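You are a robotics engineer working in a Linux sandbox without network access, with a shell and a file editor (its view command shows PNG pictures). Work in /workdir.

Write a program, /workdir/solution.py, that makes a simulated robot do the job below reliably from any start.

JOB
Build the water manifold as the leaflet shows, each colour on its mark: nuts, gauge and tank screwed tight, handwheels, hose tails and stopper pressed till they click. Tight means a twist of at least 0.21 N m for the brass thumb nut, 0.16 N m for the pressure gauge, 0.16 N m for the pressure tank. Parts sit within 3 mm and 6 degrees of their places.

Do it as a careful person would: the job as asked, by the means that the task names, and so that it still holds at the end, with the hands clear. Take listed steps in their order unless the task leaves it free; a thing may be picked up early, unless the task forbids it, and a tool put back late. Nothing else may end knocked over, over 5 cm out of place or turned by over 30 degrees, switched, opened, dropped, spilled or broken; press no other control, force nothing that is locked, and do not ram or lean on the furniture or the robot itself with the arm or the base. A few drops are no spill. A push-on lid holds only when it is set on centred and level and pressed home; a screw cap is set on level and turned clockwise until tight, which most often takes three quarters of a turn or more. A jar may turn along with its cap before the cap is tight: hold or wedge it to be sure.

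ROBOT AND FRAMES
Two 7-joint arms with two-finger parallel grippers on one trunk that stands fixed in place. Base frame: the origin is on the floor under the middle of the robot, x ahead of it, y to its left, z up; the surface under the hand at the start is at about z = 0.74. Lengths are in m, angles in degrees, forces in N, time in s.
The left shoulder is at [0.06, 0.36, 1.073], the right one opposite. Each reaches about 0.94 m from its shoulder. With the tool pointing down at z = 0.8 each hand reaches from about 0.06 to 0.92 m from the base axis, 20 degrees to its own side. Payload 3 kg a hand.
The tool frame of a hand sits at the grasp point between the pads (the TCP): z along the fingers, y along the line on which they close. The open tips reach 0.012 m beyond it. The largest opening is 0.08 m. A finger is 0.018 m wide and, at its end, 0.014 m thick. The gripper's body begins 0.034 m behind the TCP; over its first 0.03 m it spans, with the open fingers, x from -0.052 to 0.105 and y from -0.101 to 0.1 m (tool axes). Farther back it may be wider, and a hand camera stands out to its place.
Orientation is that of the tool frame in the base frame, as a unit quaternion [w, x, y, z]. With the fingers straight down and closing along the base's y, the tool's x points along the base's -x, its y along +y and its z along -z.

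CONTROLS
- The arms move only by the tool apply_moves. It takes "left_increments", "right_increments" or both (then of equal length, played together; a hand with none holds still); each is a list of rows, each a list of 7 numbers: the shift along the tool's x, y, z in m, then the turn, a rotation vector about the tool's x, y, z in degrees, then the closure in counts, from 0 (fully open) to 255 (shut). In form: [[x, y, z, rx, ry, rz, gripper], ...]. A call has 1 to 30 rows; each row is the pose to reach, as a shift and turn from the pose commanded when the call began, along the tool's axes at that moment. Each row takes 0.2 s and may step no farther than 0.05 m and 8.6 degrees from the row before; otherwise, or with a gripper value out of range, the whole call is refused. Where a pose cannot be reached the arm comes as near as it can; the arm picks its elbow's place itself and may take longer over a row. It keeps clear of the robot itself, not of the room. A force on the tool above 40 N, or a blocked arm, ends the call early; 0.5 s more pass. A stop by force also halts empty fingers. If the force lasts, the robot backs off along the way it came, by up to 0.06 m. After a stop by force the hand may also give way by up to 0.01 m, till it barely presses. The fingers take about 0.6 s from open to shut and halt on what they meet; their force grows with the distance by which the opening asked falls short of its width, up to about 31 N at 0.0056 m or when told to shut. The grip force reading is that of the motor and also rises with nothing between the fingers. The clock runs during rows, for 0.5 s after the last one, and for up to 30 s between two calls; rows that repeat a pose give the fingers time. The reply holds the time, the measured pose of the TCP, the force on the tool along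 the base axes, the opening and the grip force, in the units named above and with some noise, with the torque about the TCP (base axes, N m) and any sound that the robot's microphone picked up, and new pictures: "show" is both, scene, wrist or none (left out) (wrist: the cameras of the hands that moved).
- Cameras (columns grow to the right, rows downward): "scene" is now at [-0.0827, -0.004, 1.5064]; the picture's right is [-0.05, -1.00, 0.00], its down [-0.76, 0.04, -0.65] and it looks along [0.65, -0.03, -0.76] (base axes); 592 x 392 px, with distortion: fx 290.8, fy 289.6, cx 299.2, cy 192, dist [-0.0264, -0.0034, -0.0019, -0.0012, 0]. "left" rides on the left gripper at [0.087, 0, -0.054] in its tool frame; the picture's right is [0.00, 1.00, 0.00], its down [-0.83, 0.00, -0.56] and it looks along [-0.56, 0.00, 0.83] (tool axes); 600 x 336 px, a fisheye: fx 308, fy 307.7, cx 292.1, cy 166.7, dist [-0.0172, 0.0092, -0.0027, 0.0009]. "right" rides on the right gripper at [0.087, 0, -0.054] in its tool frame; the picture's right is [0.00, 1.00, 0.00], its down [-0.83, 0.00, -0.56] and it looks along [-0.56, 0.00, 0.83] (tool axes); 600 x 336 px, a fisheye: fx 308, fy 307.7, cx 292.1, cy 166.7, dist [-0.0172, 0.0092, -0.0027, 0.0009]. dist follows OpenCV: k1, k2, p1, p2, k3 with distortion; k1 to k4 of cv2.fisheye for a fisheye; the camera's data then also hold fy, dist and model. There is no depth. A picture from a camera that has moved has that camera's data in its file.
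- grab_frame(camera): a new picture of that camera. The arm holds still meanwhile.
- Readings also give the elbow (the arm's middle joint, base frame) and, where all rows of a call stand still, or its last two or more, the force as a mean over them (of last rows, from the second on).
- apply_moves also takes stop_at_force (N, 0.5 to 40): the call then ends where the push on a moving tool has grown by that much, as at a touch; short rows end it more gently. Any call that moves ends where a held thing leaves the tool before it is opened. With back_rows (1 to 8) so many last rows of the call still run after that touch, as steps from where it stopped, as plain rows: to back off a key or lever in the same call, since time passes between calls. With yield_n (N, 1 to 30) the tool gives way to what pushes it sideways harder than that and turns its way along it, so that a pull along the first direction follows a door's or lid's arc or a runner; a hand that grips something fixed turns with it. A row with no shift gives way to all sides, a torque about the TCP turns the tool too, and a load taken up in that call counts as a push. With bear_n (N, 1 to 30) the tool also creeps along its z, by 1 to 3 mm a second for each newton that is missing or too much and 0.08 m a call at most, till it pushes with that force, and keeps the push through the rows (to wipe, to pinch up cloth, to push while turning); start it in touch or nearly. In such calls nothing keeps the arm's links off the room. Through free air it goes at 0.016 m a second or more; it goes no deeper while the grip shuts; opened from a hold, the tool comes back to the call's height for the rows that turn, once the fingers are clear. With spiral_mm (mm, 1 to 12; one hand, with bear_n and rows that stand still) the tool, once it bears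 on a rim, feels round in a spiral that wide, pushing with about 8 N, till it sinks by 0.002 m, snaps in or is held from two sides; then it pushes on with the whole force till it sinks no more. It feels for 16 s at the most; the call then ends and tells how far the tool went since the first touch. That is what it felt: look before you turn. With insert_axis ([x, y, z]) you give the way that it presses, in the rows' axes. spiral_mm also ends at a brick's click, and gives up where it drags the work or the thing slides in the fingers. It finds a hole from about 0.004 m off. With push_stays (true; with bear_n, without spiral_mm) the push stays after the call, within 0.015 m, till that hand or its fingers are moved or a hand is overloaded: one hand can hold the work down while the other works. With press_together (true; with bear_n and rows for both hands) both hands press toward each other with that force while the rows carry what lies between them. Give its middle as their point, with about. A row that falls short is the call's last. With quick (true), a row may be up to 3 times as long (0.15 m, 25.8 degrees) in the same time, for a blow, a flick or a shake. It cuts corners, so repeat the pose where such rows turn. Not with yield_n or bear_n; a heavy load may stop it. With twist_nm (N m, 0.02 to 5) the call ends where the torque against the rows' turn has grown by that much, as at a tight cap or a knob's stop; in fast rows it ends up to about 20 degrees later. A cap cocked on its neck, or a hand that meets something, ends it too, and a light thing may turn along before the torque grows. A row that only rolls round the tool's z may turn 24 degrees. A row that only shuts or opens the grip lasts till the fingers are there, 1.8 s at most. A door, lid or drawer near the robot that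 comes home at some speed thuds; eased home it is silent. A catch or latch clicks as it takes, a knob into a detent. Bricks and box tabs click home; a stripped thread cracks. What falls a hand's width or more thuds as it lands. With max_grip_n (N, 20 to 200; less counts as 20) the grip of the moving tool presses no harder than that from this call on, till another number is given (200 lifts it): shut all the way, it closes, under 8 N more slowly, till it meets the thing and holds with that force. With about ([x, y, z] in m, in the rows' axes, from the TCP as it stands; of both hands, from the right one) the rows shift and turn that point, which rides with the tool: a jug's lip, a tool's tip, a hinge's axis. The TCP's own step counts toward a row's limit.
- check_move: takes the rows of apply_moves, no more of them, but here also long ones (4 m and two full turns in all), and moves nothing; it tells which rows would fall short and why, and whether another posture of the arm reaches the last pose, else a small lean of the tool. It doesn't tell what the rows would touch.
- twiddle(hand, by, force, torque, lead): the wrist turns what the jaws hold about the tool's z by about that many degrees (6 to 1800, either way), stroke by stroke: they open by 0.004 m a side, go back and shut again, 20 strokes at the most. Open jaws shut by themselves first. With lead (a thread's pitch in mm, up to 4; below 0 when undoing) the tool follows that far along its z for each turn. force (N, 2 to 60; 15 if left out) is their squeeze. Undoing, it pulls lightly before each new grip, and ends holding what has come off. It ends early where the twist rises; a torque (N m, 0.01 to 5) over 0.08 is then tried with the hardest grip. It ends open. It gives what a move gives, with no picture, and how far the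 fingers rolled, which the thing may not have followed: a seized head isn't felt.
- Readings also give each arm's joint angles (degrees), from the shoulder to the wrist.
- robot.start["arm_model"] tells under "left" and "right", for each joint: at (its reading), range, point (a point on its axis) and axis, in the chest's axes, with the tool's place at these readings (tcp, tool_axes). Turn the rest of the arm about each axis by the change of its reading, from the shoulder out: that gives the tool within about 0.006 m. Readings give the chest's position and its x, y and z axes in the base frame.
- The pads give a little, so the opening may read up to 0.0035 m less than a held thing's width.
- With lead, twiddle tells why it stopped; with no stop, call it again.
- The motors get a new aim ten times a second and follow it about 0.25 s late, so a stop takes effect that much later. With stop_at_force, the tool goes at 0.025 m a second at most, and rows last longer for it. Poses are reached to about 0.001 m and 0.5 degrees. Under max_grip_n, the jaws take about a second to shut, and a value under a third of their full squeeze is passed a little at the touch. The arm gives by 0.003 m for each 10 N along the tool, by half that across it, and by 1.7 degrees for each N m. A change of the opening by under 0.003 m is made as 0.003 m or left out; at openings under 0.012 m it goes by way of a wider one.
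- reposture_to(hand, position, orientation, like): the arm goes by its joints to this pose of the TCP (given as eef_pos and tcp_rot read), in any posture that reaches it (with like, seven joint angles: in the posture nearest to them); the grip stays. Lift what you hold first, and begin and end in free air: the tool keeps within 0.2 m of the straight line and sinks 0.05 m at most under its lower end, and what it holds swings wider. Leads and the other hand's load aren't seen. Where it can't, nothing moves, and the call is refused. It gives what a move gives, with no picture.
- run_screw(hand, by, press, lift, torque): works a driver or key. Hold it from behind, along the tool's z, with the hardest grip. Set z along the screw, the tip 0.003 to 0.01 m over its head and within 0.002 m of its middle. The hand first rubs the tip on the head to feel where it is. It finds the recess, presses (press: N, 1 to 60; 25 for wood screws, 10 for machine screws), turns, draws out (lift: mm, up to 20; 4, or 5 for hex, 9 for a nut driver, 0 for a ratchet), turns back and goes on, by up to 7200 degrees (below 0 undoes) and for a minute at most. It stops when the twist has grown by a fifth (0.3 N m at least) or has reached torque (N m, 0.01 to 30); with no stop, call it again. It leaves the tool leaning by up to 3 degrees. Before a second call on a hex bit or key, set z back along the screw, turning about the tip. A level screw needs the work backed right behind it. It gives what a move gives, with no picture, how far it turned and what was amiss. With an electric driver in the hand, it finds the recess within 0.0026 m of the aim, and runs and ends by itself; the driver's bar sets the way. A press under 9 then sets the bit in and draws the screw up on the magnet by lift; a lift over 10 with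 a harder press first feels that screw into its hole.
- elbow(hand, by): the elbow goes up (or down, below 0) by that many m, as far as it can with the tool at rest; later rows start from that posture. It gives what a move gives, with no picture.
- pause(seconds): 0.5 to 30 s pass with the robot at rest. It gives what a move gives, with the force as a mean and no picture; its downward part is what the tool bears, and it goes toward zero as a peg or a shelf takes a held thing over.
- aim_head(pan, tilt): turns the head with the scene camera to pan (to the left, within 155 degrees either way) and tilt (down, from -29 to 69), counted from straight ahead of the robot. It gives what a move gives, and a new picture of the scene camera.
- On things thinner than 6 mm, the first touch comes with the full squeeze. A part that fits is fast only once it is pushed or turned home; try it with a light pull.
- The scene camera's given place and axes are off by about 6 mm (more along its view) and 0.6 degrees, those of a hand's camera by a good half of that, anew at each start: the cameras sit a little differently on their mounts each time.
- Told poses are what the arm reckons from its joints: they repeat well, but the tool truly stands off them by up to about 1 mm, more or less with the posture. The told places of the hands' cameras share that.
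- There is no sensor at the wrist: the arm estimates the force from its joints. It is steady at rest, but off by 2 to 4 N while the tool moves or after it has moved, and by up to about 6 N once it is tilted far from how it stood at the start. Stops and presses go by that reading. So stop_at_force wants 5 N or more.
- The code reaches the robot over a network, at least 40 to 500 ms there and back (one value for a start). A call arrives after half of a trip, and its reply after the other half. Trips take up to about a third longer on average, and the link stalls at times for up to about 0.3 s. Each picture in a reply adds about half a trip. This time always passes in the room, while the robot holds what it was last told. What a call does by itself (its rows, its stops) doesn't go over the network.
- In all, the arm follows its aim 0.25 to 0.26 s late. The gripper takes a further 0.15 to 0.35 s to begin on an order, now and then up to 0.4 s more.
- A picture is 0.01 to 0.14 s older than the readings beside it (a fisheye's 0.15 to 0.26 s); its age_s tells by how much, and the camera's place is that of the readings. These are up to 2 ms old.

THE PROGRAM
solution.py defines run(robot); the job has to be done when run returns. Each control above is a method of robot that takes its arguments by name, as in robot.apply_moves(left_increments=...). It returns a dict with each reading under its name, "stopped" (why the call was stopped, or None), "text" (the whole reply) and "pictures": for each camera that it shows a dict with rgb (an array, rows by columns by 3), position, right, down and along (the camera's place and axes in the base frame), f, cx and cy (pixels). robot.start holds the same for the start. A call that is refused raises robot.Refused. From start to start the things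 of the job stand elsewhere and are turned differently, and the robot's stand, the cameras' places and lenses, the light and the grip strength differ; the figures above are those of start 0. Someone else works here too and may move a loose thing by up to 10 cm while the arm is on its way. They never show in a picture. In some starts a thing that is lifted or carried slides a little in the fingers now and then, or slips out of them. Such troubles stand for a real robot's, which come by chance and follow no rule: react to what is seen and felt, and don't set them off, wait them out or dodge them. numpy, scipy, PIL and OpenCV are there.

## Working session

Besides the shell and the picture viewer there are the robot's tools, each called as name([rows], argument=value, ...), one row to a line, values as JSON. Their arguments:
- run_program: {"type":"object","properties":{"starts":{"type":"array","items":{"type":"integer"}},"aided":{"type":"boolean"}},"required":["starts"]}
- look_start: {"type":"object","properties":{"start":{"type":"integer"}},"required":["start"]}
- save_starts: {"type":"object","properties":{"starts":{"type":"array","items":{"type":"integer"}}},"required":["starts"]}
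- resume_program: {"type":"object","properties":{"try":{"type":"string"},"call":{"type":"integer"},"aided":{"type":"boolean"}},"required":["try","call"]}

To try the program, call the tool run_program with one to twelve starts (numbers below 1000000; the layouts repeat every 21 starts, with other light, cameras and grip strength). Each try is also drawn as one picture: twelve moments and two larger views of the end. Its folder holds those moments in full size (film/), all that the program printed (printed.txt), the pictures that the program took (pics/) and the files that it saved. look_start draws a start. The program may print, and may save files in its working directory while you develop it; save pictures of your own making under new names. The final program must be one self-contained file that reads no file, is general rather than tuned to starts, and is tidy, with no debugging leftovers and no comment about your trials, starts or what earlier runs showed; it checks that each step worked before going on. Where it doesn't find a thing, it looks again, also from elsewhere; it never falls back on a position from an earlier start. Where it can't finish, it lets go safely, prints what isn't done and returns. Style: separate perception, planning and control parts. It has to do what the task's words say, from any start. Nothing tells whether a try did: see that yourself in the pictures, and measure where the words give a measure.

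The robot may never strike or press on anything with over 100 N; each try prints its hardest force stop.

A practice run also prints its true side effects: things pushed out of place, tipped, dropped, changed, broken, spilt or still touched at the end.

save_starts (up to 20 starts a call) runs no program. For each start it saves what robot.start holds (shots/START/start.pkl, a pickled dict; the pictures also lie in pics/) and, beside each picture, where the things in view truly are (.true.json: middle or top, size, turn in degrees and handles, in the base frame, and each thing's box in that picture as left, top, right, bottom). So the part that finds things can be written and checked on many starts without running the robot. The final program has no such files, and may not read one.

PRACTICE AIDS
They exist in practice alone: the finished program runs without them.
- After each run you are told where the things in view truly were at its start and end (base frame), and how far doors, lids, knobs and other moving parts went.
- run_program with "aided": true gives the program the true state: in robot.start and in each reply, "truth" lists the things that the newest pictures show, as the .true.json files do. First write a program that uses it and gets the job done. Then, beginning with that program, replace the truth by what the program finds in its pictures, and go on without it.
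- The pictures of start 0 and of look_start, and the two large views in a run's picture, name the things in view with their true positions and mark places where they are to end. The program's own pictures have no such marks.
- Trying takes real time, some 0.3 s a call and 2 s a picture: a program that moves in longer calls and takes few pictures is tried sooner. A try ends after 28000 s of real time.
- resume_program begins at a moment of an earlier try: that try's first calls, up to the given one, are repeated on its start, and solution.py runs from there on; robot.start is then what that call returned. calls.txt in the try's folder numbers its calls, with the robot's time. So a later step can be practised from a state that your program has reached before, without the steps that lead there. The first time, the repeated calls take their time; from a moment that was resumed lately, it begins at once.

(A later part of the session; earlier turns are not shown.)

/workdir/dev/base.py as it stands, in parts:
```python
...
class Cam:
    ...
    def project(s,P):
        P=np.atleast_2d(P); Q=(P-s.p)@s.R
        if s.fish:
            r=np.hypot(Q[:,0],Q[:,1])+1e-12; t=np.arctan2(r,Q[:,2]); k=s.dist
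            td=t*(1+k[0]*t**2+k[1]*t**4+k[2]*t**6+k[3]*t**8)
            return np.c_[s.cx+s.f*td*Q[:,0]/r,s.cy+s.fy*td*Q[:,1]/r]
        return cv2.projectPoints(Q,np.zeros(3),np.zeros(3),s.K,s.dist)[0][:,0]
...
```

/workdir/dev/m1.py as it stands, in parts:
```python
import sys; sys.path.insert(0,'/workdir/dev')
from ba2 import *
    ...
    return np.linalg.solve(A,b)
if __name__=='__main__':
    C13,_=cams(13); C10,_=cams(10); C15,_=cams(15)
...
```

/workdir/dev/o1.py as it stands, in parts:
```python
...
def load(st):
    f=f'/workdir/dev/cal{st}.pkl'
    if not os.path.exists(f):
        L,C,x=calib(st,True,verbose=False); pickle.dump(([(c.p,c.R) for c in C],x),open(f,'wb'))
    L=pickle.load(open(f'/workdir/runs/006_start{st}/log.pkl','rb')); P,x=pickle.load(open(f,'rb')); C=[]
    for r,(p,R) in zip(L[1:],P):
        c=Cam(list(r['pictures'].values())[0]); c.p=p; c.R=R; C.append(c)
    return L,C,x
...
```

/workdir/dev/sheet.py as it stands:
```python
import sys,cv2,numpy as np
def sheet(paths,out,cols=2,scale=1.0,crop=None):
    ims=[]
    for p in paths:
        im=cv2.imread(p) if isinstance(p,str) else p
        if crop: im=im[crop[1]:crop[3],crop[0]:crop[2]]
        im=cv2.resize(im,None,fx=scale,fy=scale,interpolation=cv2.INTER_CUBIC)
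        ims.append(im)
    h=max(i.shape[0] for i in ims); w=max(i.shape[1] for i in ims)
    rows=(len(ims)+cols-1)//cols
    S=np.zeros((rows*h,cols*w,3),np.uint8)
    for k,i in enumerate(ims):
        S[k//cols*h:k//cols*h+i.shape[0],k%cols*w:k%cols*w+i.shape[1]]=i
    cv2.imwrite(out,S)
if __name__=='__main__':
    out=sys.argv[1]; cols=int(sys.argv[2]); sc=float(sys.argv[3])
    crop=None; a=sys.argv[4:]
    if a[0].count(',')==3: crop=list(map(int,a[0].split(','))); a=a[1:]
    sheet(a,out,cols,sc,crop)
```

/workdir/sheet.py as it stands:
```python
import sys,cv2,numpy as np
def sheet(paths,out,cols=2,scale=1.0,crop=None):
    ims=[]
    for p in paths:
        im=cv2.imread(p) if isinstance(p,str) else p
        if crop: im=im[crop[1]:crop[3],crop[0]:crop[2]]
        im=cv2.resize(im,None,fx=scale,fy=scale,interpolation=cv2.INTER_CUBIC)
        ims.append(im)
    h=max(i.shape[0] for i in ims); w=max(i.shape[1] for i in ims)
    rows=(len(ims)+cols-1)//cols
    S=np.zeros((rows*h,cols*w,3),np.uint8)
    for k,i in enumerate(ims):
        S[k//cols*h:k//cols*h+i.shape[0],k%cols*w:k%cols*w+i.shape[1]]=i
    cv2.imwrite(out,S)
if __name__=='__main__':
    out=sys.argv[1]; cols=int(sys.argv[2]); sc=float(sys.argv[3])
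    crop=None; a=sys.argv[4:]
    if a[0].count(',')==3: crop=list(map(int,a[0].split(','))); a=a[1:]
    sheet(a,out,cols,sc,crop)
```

View /workdir/v/a.png

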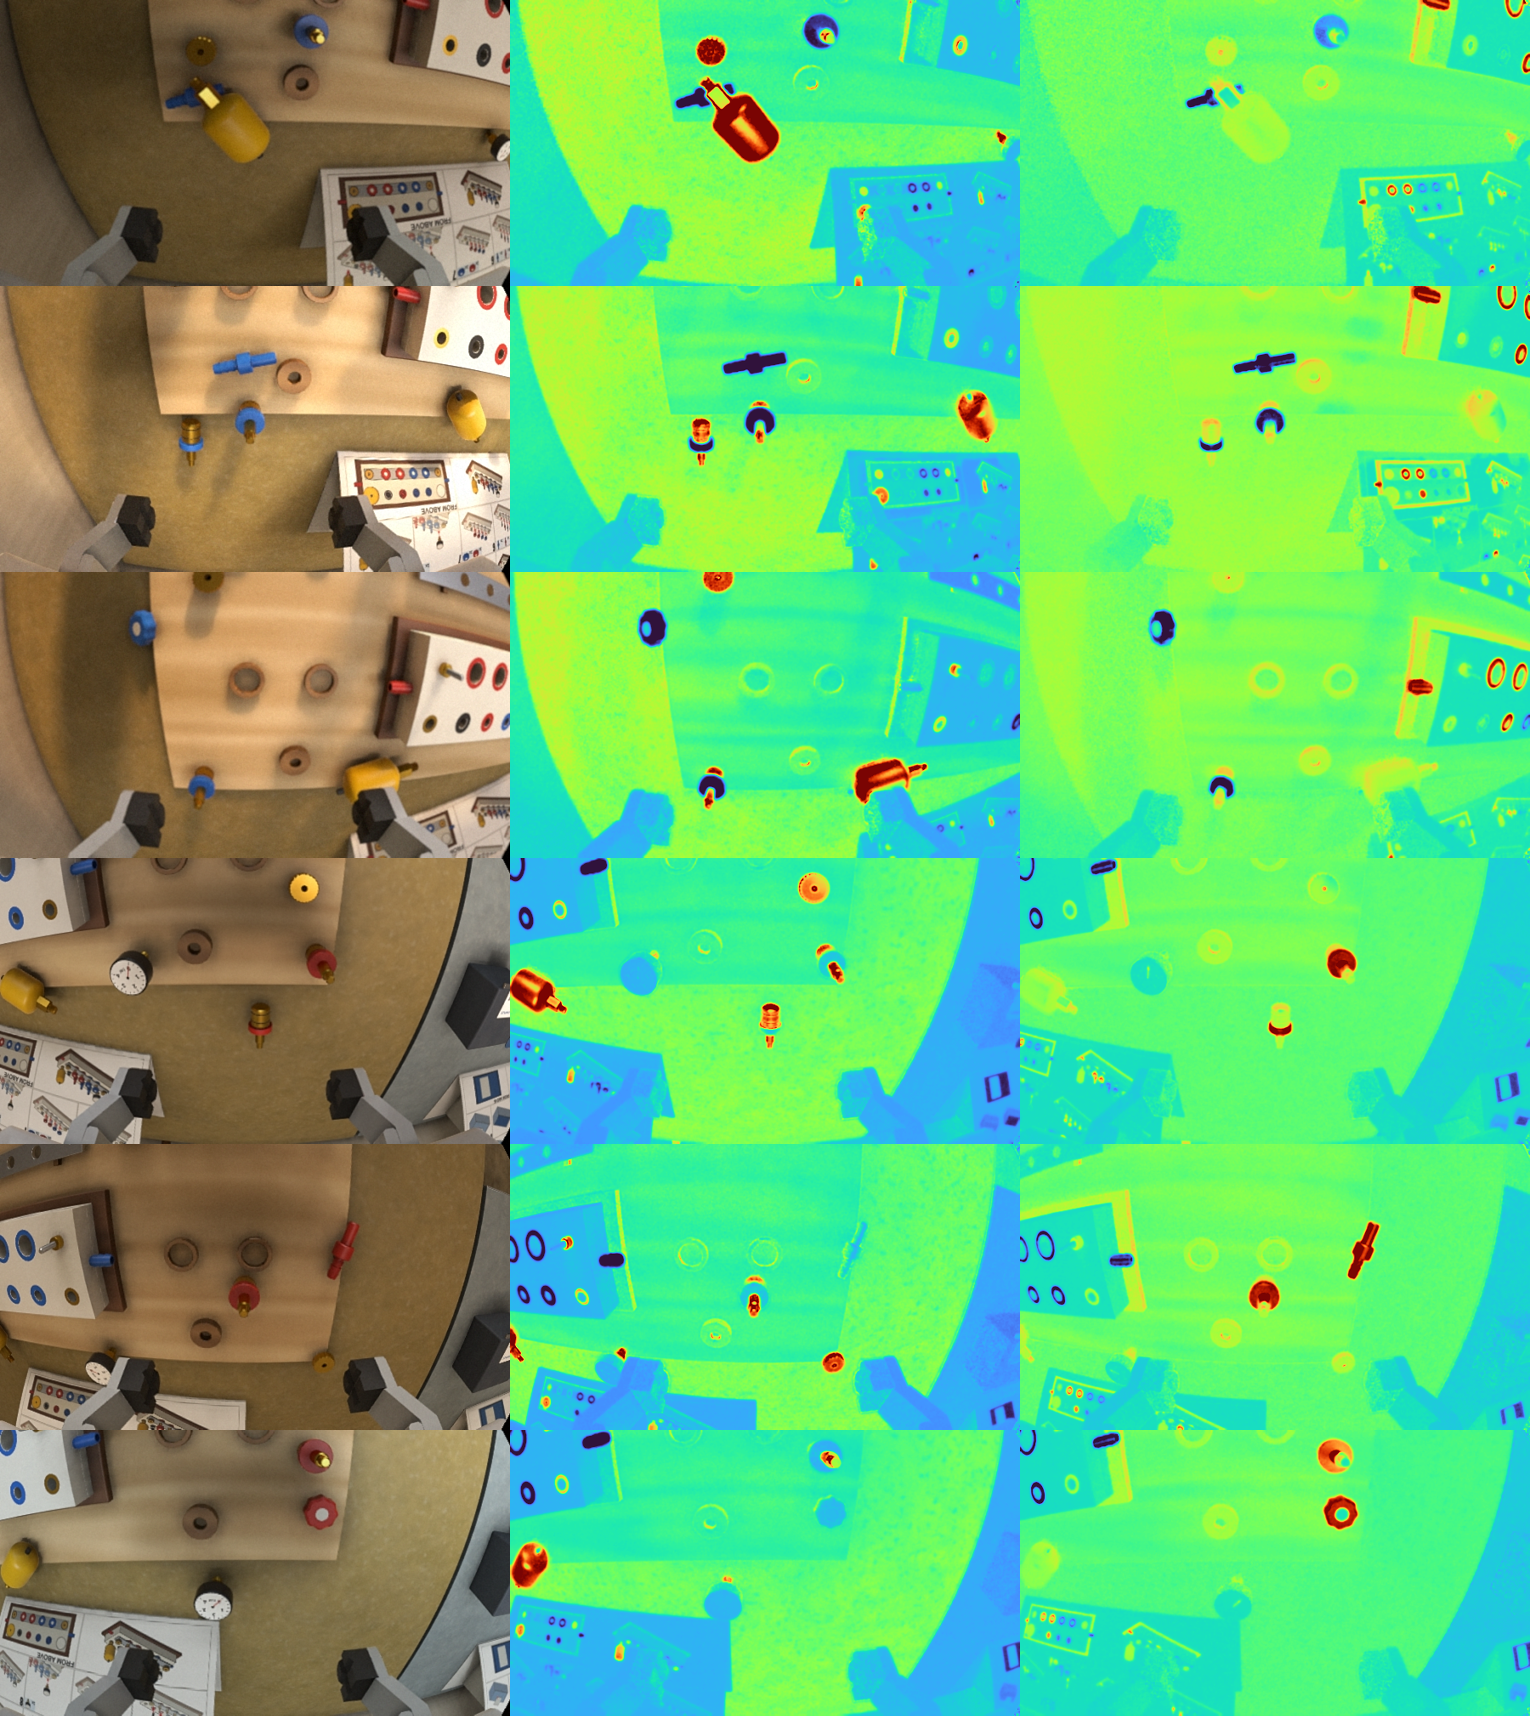

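```bash
cd /workdir
cat > dev/m2.py <<'E'
import sys; sys.path.insert(0,'/workdir/dev')
from m1 import *
import json
def plane(c,o,ex,ey,xr,yr,res,step,gain=1.3):
    xs=np.arange(xr[0],xr[1],res); ys=np.arange(yr[0],yr[1],res); X,Y=np.meshgrid(xs,ys)
    uv=c.project(np.array(o)+X.reshape(-1,1)*np.array(ex)+Y.reshape(-1,1)*np.array(ey)).astype(np.float32).reshape(X.shape+(2,))
    im=np.clip(cv2.remap(c.rgb,uv[...,0],uv[...,1],cv2.INTER_CUBIC)[:,:,::-1]*float(gain),0,255).astype(np.uint8).copy()
    for k,v in enumerate(xs):
        if abs(v/step-round(v/step))<res/step/2:
            im[::4,k]=(0,255,0)
            if round(v/step)%2==0: cv2.putText(im,str(round(v*1000)),(k+1,10),0,0.35,(0,255,255))
    for k,v in enumerate(ys):
        if abs(v/step-round(v/step))<res/step/2:
            im[k,::4]=(0,255,0)
            if round(v/step)%2==0: cv2.putText(im,str(round(v*1000)),(0,k-1),0,0.35,(0,255,255))
    return im
def pic(f):
    d=json.load(open(f+'.json')); d['rgb']=cv2.imread(f+'.png')[:,:,::-1].copy(); return Cam(d)
if __name__=='__main__':
    b='runs/004_start0/pics/'
    o=[0.45,0.17,1.15]
    ims=[plane(pic(b+'007_right'),o,[-1,0,0],[0,0,-1],(-0.07,0.13),(-0.11,0.025),0.00036,0.01),
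         plane(pic(b+'022_right'),o,[1,0,0],[0,0,-1],(-0.09,0.11),(-0.11,0.025),0.00036,0.01),
         plane(pic(b+'019_right'),o,[1,0,0],[0,0,-1],(-0.05,0.05),(-0.05,0.0175),0.00018,0.005)]
    sheet(ims,'v/a.png',3,1.0)
E
rm v/a.png; python3 dev/m2.py
```

```text
(no output)
```

View /workdir/v/a.png

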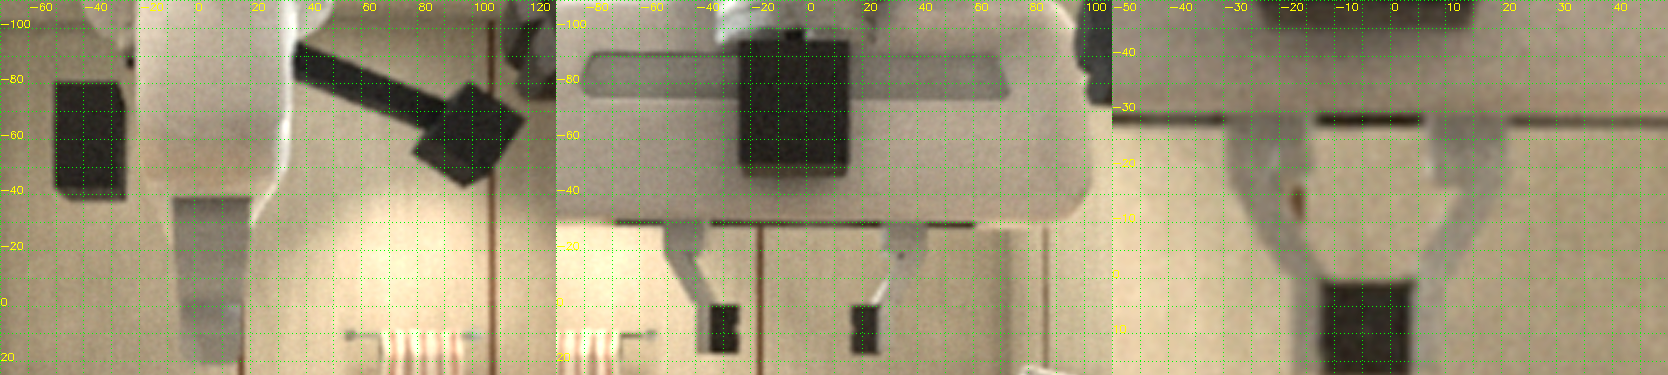

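```bash
cd /workdir && ls && ls dev runs shots
```

```text
dev
pics
runs
sheet.py
shots
solution.py
start0
v
dev:
ba.py
ba2.py
base.py
c1.py
cal0.pkl
cal1.pkl
cal10.pkl
cal13.pkl
cal15.pkl
cal16.pkl
cal3.pkl
cal4.pkl
cal5.pkl
cal6.pkl
cal7.pkl
cal7_10.pkl
cal7_13.pkl
cal7_15.pkl
cal9.pkl
m1.py
m2.py
mk.sh
o1.py
sheet.py
x1.py
x2.py
x3.py
x4.py
x5.py

runs:
002_start1
003_start0
004_start0
005_start0
005_start13
005_start2
006_start0
006_start1
006_start10
006_start13
006_start15
006_start16
006_start3
006_start4
006_start5
006_start6
006_start7
006_start9
007_start10
007_start13
007_start15

shots:
0
1
10
11
12
13
14
15
16
17
18
19
2
3
4
5
6
7
8
9
```

```bash
cd /workdir && cat dev/base.py && cat dev/mk.sh && cat dev/ba.py dev/ba2.py dev/o1.py
```

```text
import numpy as np, cv2, pickle, time
from scipy.spatial.transform import Rotation as Rot

def unit(v):
    v=np.asarray(v,float); return v/np.linalg.norm(v)
def q2R(q): return Rot.from_quat([q[1],q[2],q[3],q[0]]).as_matrix()
def R2q(R):
    q=Rot.from_matrix(R).as_quat(); return [q[3],q[0],q[1],q[2]]
def rot(axis,deg): return Rot.from_rotvec(unit(axis)*np.radians(deg)).as_matrix()
DOWN=np.diag([-1.,1,-1])
def down(yaw=0,tilt=0): return rot([0,0,1],yaw)@DOWN@rot([0,1,0],tilt)
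CAM_P=np.array([0.087,0,-0.054]); CAM_R=np.array([[0,1,0],[-0.8267,0,-0.5627],[-0.5627,0,0.8267]]).T

class Cam:
    def __init__(s,d):
        s.p=np.array(d['position'],float); s.R=np.array([d['right'],d['down'],d['along']],float).T
        s.f=d['f']; s.fy=d.get('fy',d['f']); s.cx=d['cx']; s.cy=d['cy']; s.dist=np.array(d['dist'],float); s.fish=d['model']=='fisheye'
        s.rgb=d.get('rgb')
        s.K=np.array([[s.f,0,s.cx],[0,s.fy,s.cy],[0,0,1]])
    def project(s,P):
        P=np.atleast_2d(P); Q=(P-s.p)@s.R
        if s.fish:
            r=np.hypot(Q[:,0],Q[:,1])+1e-12; t=np.arctan2(r,Q[:,2]); k=s.dist
            td=t*(1+k[0]*t**2+k[1]*t**4+k[2]*t**6+k[3]*t**8)
            return np.c_[s.cx+s.f*td*Q[:,0]/r,s.cy+s.fy*td*Q[:,1]/r]
        return cv2.projectPoints(Q,np.zeros(3),np.zeros(3),s.K,s.dist)[0][:,0]
    def ray(s,uv):
        uv=np.atleast_2d(np.asarray(uv,float))
        if s.fish:
            x=(uv[:,0]-s.cx)/s.f; y=(uv[:,1]-s.cy)/s.fy; td=np.hypot(x,y)+1e-12; t=td.copy(); k=s.dist
            for _ in range(6): t=td/(1+k[0]*t**2+k[1]*t**4+k[2]*t**6+k[3]*t**8)
            d=np.c_[np.sin(t)*x/td,np.sin(t)*y/td,np.cos(t)]
        else:
            n=cv2.undistortPoints(uv[:,None],s.K,s.dist)[:,0]; d=np.c_[n,np.ones(len(n))]; d/=np.linalg.norm(d,axis=1)[:,None]
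        return d@s.R.T
    def on_z(s,uv,z):
        d=s.ray(uv); return s.p+d*((z-s.p[2])/d[:,2])[:,None]

def extra(r):
    return [l for l in r['text'].split('\n') if not l.startswith(('left_','right_','time_s','chest','head pan','left joints allow','right joints allow','stops so far'))]

class Arm:
    verbose=False
    def __init__(s,robot,side):
        s.r=robot; s.side=side; s.last=robot.start; s.sync(); s.grip=int(np.clip(round(255*(1-s.gap/0.08)),0,255))
    @property
    def mp(s): return np.array(s.last[s.side+'_eef_pos'])
    @property
    def mR(s): return q2R(s.last[s.side+'_tcp_rot'])
    @property
    def gap(s): return s.last[s.side+'_finger_gap']
    @property
    def force(s): return np.array(s.last[s.side+'_wrist_force'])
    def sync(s): s.p=s.mp; s.R=s.mR
    def rows(s,poses):
        return [list(s.R.T@(p-s.p))+list(np.degrees(Rot.from_matrix(s.R.T@R).as_rotvec()))+[g] for p,R,g in poses]
    def send(s,poses,**kw):
        rows=[[float(x) for x in r] for r in s.rows(poses)]
        s.last=s.r.apply_moves(**{s.side+'_increments':rows},**kw)
        s.p,s.R,s.grip=poses[-1]
        e=s.mp-s.p; er=np.degrees(Rot.from_matrix(s.R.T@s.mR).magnitude())
        if s.verbose or s.last['stopped'] or extra(s.last) or np.linalg.norm(e)>0.003: say(s.side,'n',len(rows),'t',s.last['time_s'],'err',(e*1000).round(1),round(er,2),'gap',s.gap,'F',s.force,'q',s.last[s.side+'_joint angles'],s.last['stopped'], extra(s.last))
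        if s.last['stopped'] or np.linalg.norm(e)>0.002 or er>1: s.sync()
        return s.last
    def go(s,p=None,R=None,grip=None,step=0.04,turn=8.0,hold=0,**kw):
        p=s.p if p is None else np.array(p,float); R=s.R if R is None else R; g=s.grip if grip is None else grip
        rv=Rot.from_matrix(s.R.T@R).as_rotvec()
        n=int(max(1,np.ceil(np.linalg.norm(p-s.p)/step),np.ceil(np.degrees(np.linalg.norm(rv))/turn)))
        poses=[(s.p+(p-s.p)*(i/n),s.R@Rot.from_rotvec(rv*i/n).as_matrix(),g) for i in range(1,n+1)]+[(p,R,g)]*hold
        s.grip=g
        while poses:
            k=dict(kw)
            if len(poses)>30: k.pop('show',None)
            r=s.send(poses[:30],**k); poses=poses[30:]
            if r['stopped']: break
        return r
    def look(s,p=None,R=None,tag='',**kw):
        r=s.go(p,R,hold=2,show='wrist',**kw)
        if s.side not in r['pictures']: r=s.go(hold=1,show='wrist')
        r['tag']=tag; LOG.append(r); return r['pictures'][s.side]
    def see(s,t,yaw,d,tilt=0,tag='',roll=0):
        R=rot(rot([0,0,1],yaw)@[1,0,0],roll)@down(yaw,tilt); cp=np.array(t)-d*(R@CAM_R[:,2]); return s.look(cp-R@CAM_P,R,tag)
    def cam_to(s,cp,target,yaw=0):
        a=unit(np.array(target)-cp); right=rot([0,0,1],yaw)@np.array([0,1.,0]); right=unit(right-a*(a@right)); dn=np.cross(a,right)
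        R=np.c_[right,dn,a]@CAM_R.T
        return np.array(cp)-R@CAM_P,R

LOG=[]
def dump(): pickle.dump(LOG,open('log.pkl','wb'))
def truth(robot,name):
    return [t for t in robot.start['truth'] if name in t['name']]

def say(*a):
    with open('log.txt','a') as f: print(*a,file=f)
#!/bin/bash
cat /workdir/dev/base.py "$1" > /workdir/solution.py
import sys; sys.path.insert(0,'/workdir/dev')
from base import *
from scipy.optimize import least_squares
from scipy.ndimage import map_coordinates
def ortho(c,x0,x1,y0,y1,z,res=0.001):
    xs=np.arange(x1,x0,-res); ys=np.arange(y1,y0,-res)
    X,Y=np.meshgrid(xs,ys,indexing='ij'); uv=c.project(np.c_[X.ravel(),Y.ravel(),np.full(X.size,z)]).astype(np.float32)
    return cv2.remap(c.rgb,uv[:,0].reshape(X.shape),uv[:,1].reshape(X.shape),cv2.INTER_CUBIC)
def corr(d,side,r,x):
    """camera with a correction x (3 shift in camera axes, 3 rotvec)"""
    c=Cam(d); U,_,V=np.linalg.svd(c.R); c.R=U@V
    c.p=c.p+c.R@x[:3]; c.R=c.R@Rot.from_rotvec(x[3:]).as_matrix(); return c
def ring_edges(c,C,r,w=0.003):
    a=np.linspace(0,2*np.pi,40,endpoint=False); t=np.linspace(-w,w,25)
    P=C+np.stack([np.cos(a),np.sin(a),0*a],1)[:,None]*(r+t)[None,:,None]
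    uv=c.project(P.reshape(-1,3)).reshape(40,25,2)
    if uv[...,0].min()<3 or uv[...,0].max()>596 or uv[...,1].min()<3 or uv[...,1].max()>332: return None
    g=c.rgb.astype(np.float32).min(2)
    v=map_coordinates(g,[uv[...,1],uv[...,0]],order=1)
    lo=v[:,:4].mean(1); hi=v[:,-4:].mean(1)
    ok=(hi-lo>30)&(hi>0.8*np.median(hi))&(lo<np.median(lo)+20)
    if ok.sum()<30: return None
    fr=((hi[:,None]-v)/(hi-lo+1e-6)[:,None]); e=np.clip((fr.sum(1)-0.5),0,23.9)
    i=e.astype(int); f=(e-i)[:,None]; k=np.arange(40)
    return (uv[k,i]*(1-f)+uv[k,i+1]*f)[ok]
if __name__=='__main__':
  for st,(bx,by,yaw) in ((0,(0.555,-0.01,-90)),(2,(0.552,-0.026,92)),(13,(0.597,-0.152,80))):
    L=pickle.load(open(f'runs/005_start{st}/log.pkl','rb'))
    V=[(list(r['pictures'])[0],list(r['pictures'].values())[0],r) for r in L]
    Rb=rot([0,0,1],yaw)
    loc=np.array([[x,y,0] for y in (-0.026,0.03) for x in (-0.075,-0.025,0.025,0.075)]); rad=np.array([0.0175]*4+[0.0135]*4)
    x=np.r_[np.zeros(12),0.799,(loc@Rb.T)[:,:2].ravel()+np.tile([bx,by],8),rad]
    # coarse: blobs
    for it in range(5):
        obs=[]
        for vi,(side,d,r) in enumerate(V):
            c=corr(d,side,r,x[:6] if side=='right' else x[6:12])
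            for k in range(8):
                C=np.r_[x[13+2*k:15+2*k],x[12]]
                if it==0:
                    o=ortho(c,C[0]-0.025,C[0]+0.025,C[1]-0.025,C[1]+0.025,C[2]); g=o.min(2).astype(float); m=(g<0.6*np.percentile(g,85)).astype(np.uint8)
                    n,lab,s,cen=cv2.connectedComponentsWithStats(m)
                    if n<2: continue
                    j=1+s[1:,4].argmax()
                    if abs(s[j,2]-2000*rad[k])>5 or abs(s[j,3]-2000*rad[k])>5: continue
                    C=C+[0.025-0.001*(s[j,1]+s[j,3]/2-.5),0.025-0.001*(s[j,0]+s[j,2]/2-.5),0]
                e=ring_edges(c,C,x[29+k])
                if e is not None: obs.append((vi,k,e))
        def res(x):
            cs=[corr(d,side,r,x[:6] if side=='right' else x[6:12]) for side,d,r in V]
            out=[]
            for vi,k,e in obs:
                P=cs[vi].on_z(e,x[12]); out.append((np.linalg.norm(P[:,:2]-x[13+2*k:15+2*k],axis=1)-x[29+k])*1000)
            return np.concatenate(out+[x[:12]*10])
        s=least_squares(res,x,loss='soft_l1',f_scale=0.4,x_scale=1e-3); x=s.x
    print(st,len(obs),'rms',np.sqrt(np.mean(s.fun**2)).round(3),'R',(x[:3]*1000).round(1),np.degrees(x[3:6]).round(2),'L',(x[6:9]*1000).round(1),np.degrees(x[9:12]).round(2),'z',x[12].round(4))
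    P=np.c_[x[13:29].reshape(8,2)-[bx,by],np.zeros(8)]@Rb
    print((P[:,:2].T*1000).round(1),(x[29:]*1000).round(2))
    cs=[corr(d,side,r,x[:6] if side=='right' else x[6:12]) for side,d,r in V]
    o=''
    for vi in range(len(V)):
        A=[];b=[]
        for v,k,e in obs:
            if v==vi:
                Q=cs[vi].on_z(e,x[12])[:,:2]-x[13+2*k:15+2*k]; n=np.linalg.norm(Q,axis=1); A.append(Q/n[:,None]); b.append(n-x[29+k])
        if A: o+=str((np.linalg.lstsq(np.vstack(A),np.concatenate(b),rcond=None)[0]*1000).round(1))
    print(o)
    for side in ('right','left'):
        m=np.array([q2R(r[side+'_tcp_rot']).T@(np.array(d['position'])-r[side+'_eef_pos']) for s_,d,r in V if s_==side]); print(side,(m.mean(0)*1000).round(2),(m.std(0)*1000).round(2),end=' ')
    print()
    pickle.dump(x,open(f'dev/ba{st}.pkl','wb'))
import sys; sys.path.insert(0,'/workdir/dev')
from ba import *
def fk(m,q):
    R=np.eye(3); t=np.zeros(3); ax=[];pt=[]
    for a,p,dq in zip(m['axis'],m['point'],np.array(q)-m['at']):
        a=R@unit(a); p=R@p+t; Q=rot(a,dq); R=Q@R; t=Q@(t-p)+p; ax.append(a); pt.append(p+[0,0,1.073])
    return R@m['tcp']+t+[0,0,1.073],np.array(ax),np.array(pt)
loc=np.array([[x,y,0] for y in (-0.03,0.03) for x in (-0.078,-0.026,0.026,0.078)]); rad=np.array([0.0175]*4+[0.013]*4)
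def calib(st,joint=False,run='006',verbose=True):
    L=pickle.load(open(f'runs/{run}_start{st}/log.pkl','rb'))
    S=L[0]; b=[t for t in S['truth'] if 'block' in t['name']][0]
    V=[(list(r['pictures'])[0],list(r['pictures'].values())[0],r) for r in L[1:]]
    J=[fk(S['arm_model'][side],r[side+'_joint angles']) for side,d,r in V]
    x=np.r_[np.zeros(12),b['centre'][0],b['centre'][1],0.799,np.radians(b['yaw']),np.zeros(14)]
    def cam(x,i):
        side,d,r=V[i]; k=0 if side=='right' else 1
        c=corr(d,side,r,x[6*k:6*k+6])
        if joint:
            dq=x[16+7*k:23+7*k]; _,ax,pt=J[i]
            c.p=c.p+(np.cross(ax,c.p-pt)*dq[:,None]).sum(0); c.R=Rot.from_rotvec(dq@ax).as_matrix()@c.R
        return c
    cen=lambda x: loc@rot([0,0,1],np.degrees(x[15])).T+x[12:15]
    for it in range(4):
        obs=[]
        for vi in range(len(V)):
            c=cam(x,vi)
            for k,C in enumerate(cen(x)):
                if it==0:
                    o=ortho(c,C[0]-0.025,C[0]+0.025,C[1]-0.025,C[1]+0.025,C[2]); g=o.min(2).astype(float); m=(g<0.6*np.percentile(g,85)).astype(np.uint8)
                    n,lab,s,_=cv2.connectedComponentsWithStats(m)
                    if n<2: continue
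                    j=1+s[1:,4].argmax()
                    if abs(s[j,2]-2000*rad[k])>5 or abs(s[j,3]-2000*rad[k])>5: continue
                    C=C+[0.025-0.001*(s[j,1]+s[j,3]/2-.5),0.025-0.001*(s[j,0]+s[j,2]/2-.5),0]
                e=ring_edges(c,C,rad[k])
                if e is not None and np.linalg.norm(C-c.p)<0.34: obs.append((vi,k,e))
        def fit(c,C,e,r):
            Q=c.on_z(e,C[2])[:,:2]-C[:2]; n=np.linalg.norm(Q,axis=1); return np.linalg.lstsq(np.c_[Q/n[:,None],np.ones(len(n))],n-r,rcond=None)[0][:2]*1000
        def res(x):
            cs=[cam(x,i) for i in range(len(V))]; Cs=cen(x)
            return np.concatenate([fit(cs[vi],Cs[k],e,rad[k]) for vi,k,e in obs]+[x[:12]*30,x[16:]*100])
        s=least_squares(res,x,loss='soft_l1',f_scale=0.4,x_scale=1e-3); x=s.x
    if verbose:
        print(st,len(obs),'rms',np.sqrt(np.mean(s.fun[:-26]**2)).round(3),'R',(x[:3]*1000).round(1),np.degrees(x[3:6]).round(2),'L',(x[6:9]*1000).round(1),np.degrees(x[9:12]).round(2),'blk',((x[12:15]-[*b['centre'][:2],0.799])*1000).round(1),(np.degrees(x[15])-b['yaw']).round(1))
        if joint: print('    dq',np.degrees(x[16:]).round(2))
    return L,[cam(x,i) for i in range(len(V))],x
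if __name__=='__main__':
    for st in (0,1,3,6):
        calib(st); calib(st,True)
import sys; sys.path.insert(0,'/workdir/dev')
from ba2 import *
import os
def load(st):
    f=f'/workdir/dev/cal{st}.pkl'
    if not os.path.exists(f):
        L,C,x=calib(st,True,verbose=False); pickle.dump(([(c.p,c.R) for c in C],x),open(f,'wb'))
    L=pickle.load(open(f'/workdir/runs/006_start{st}/log.pkl','rb')); P,x=pickle.load(open(f,'rb')); C=[]
    for r,(p,R) in zip(L[1:],P):
        c=Cam(list(r['pictures'].values())[0]); c.p=p; c.R=R; C.append(c)
    return L,C,x
def mosaic(C,x0,x1,y0,y1,z,res):
    xs=np.arange(x1,x0,-res); ys=np.arange(y1,y0,-res); X,Y=np.meshgrid(xs,ys,indexing='ij'); P=np.c_[X.ravel(),Y.ravel(),np.full(X.size,z)]
    best=np.full(X.shape,9.); out=np.zeros(X.shape+(3,),np.uint8)
    for c in C:
        uv=c.project(P).astype(np.float32).reshape(X.shape+(2,)); im=cv2.remap(c.rgb,uv[...,0],uv[...,1],cv2.INTER_LINEAR)
        u,v=uv[...,0],uv[...,1]
        ok=(u>8)&(u<585)&(v>2)&(v<333)&~((v>235)&((u<205)|(u>385)))
        d=np.linalg.norm((P-c.p)[:,:2],axis=1).reshape(X.shape); m=ok&(d<best); best[m]=d[m]; out[m]=im[m]
    return out
if __name__=='__main__':
    from sheet import sheet
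    ims=[]
    for st in (0,1,3,4,5,6,7,9,10,13,15,16):
        L,C,x=load(st); t=[t for t in L[0]['truth'] if 'plate' in t['name']][0]['centre']
        m=mosaic(C,t[0]-0.2,t[0]+0.6,t[1]-0.75,t[1]+0.7,0.74,0.0025)
        for k in range(0,m.shape[0],40): m[k,::4]=255
        for k in range(0,m.shape[1],40): m[::4,k]=255
        cv2.putText(m,f'{st} {t}',(5,310),0,0.5,(255,255,255)); ims.append(m[:,:,::-1])
    sheet(ims,'v/a.png',3,1.0)
```

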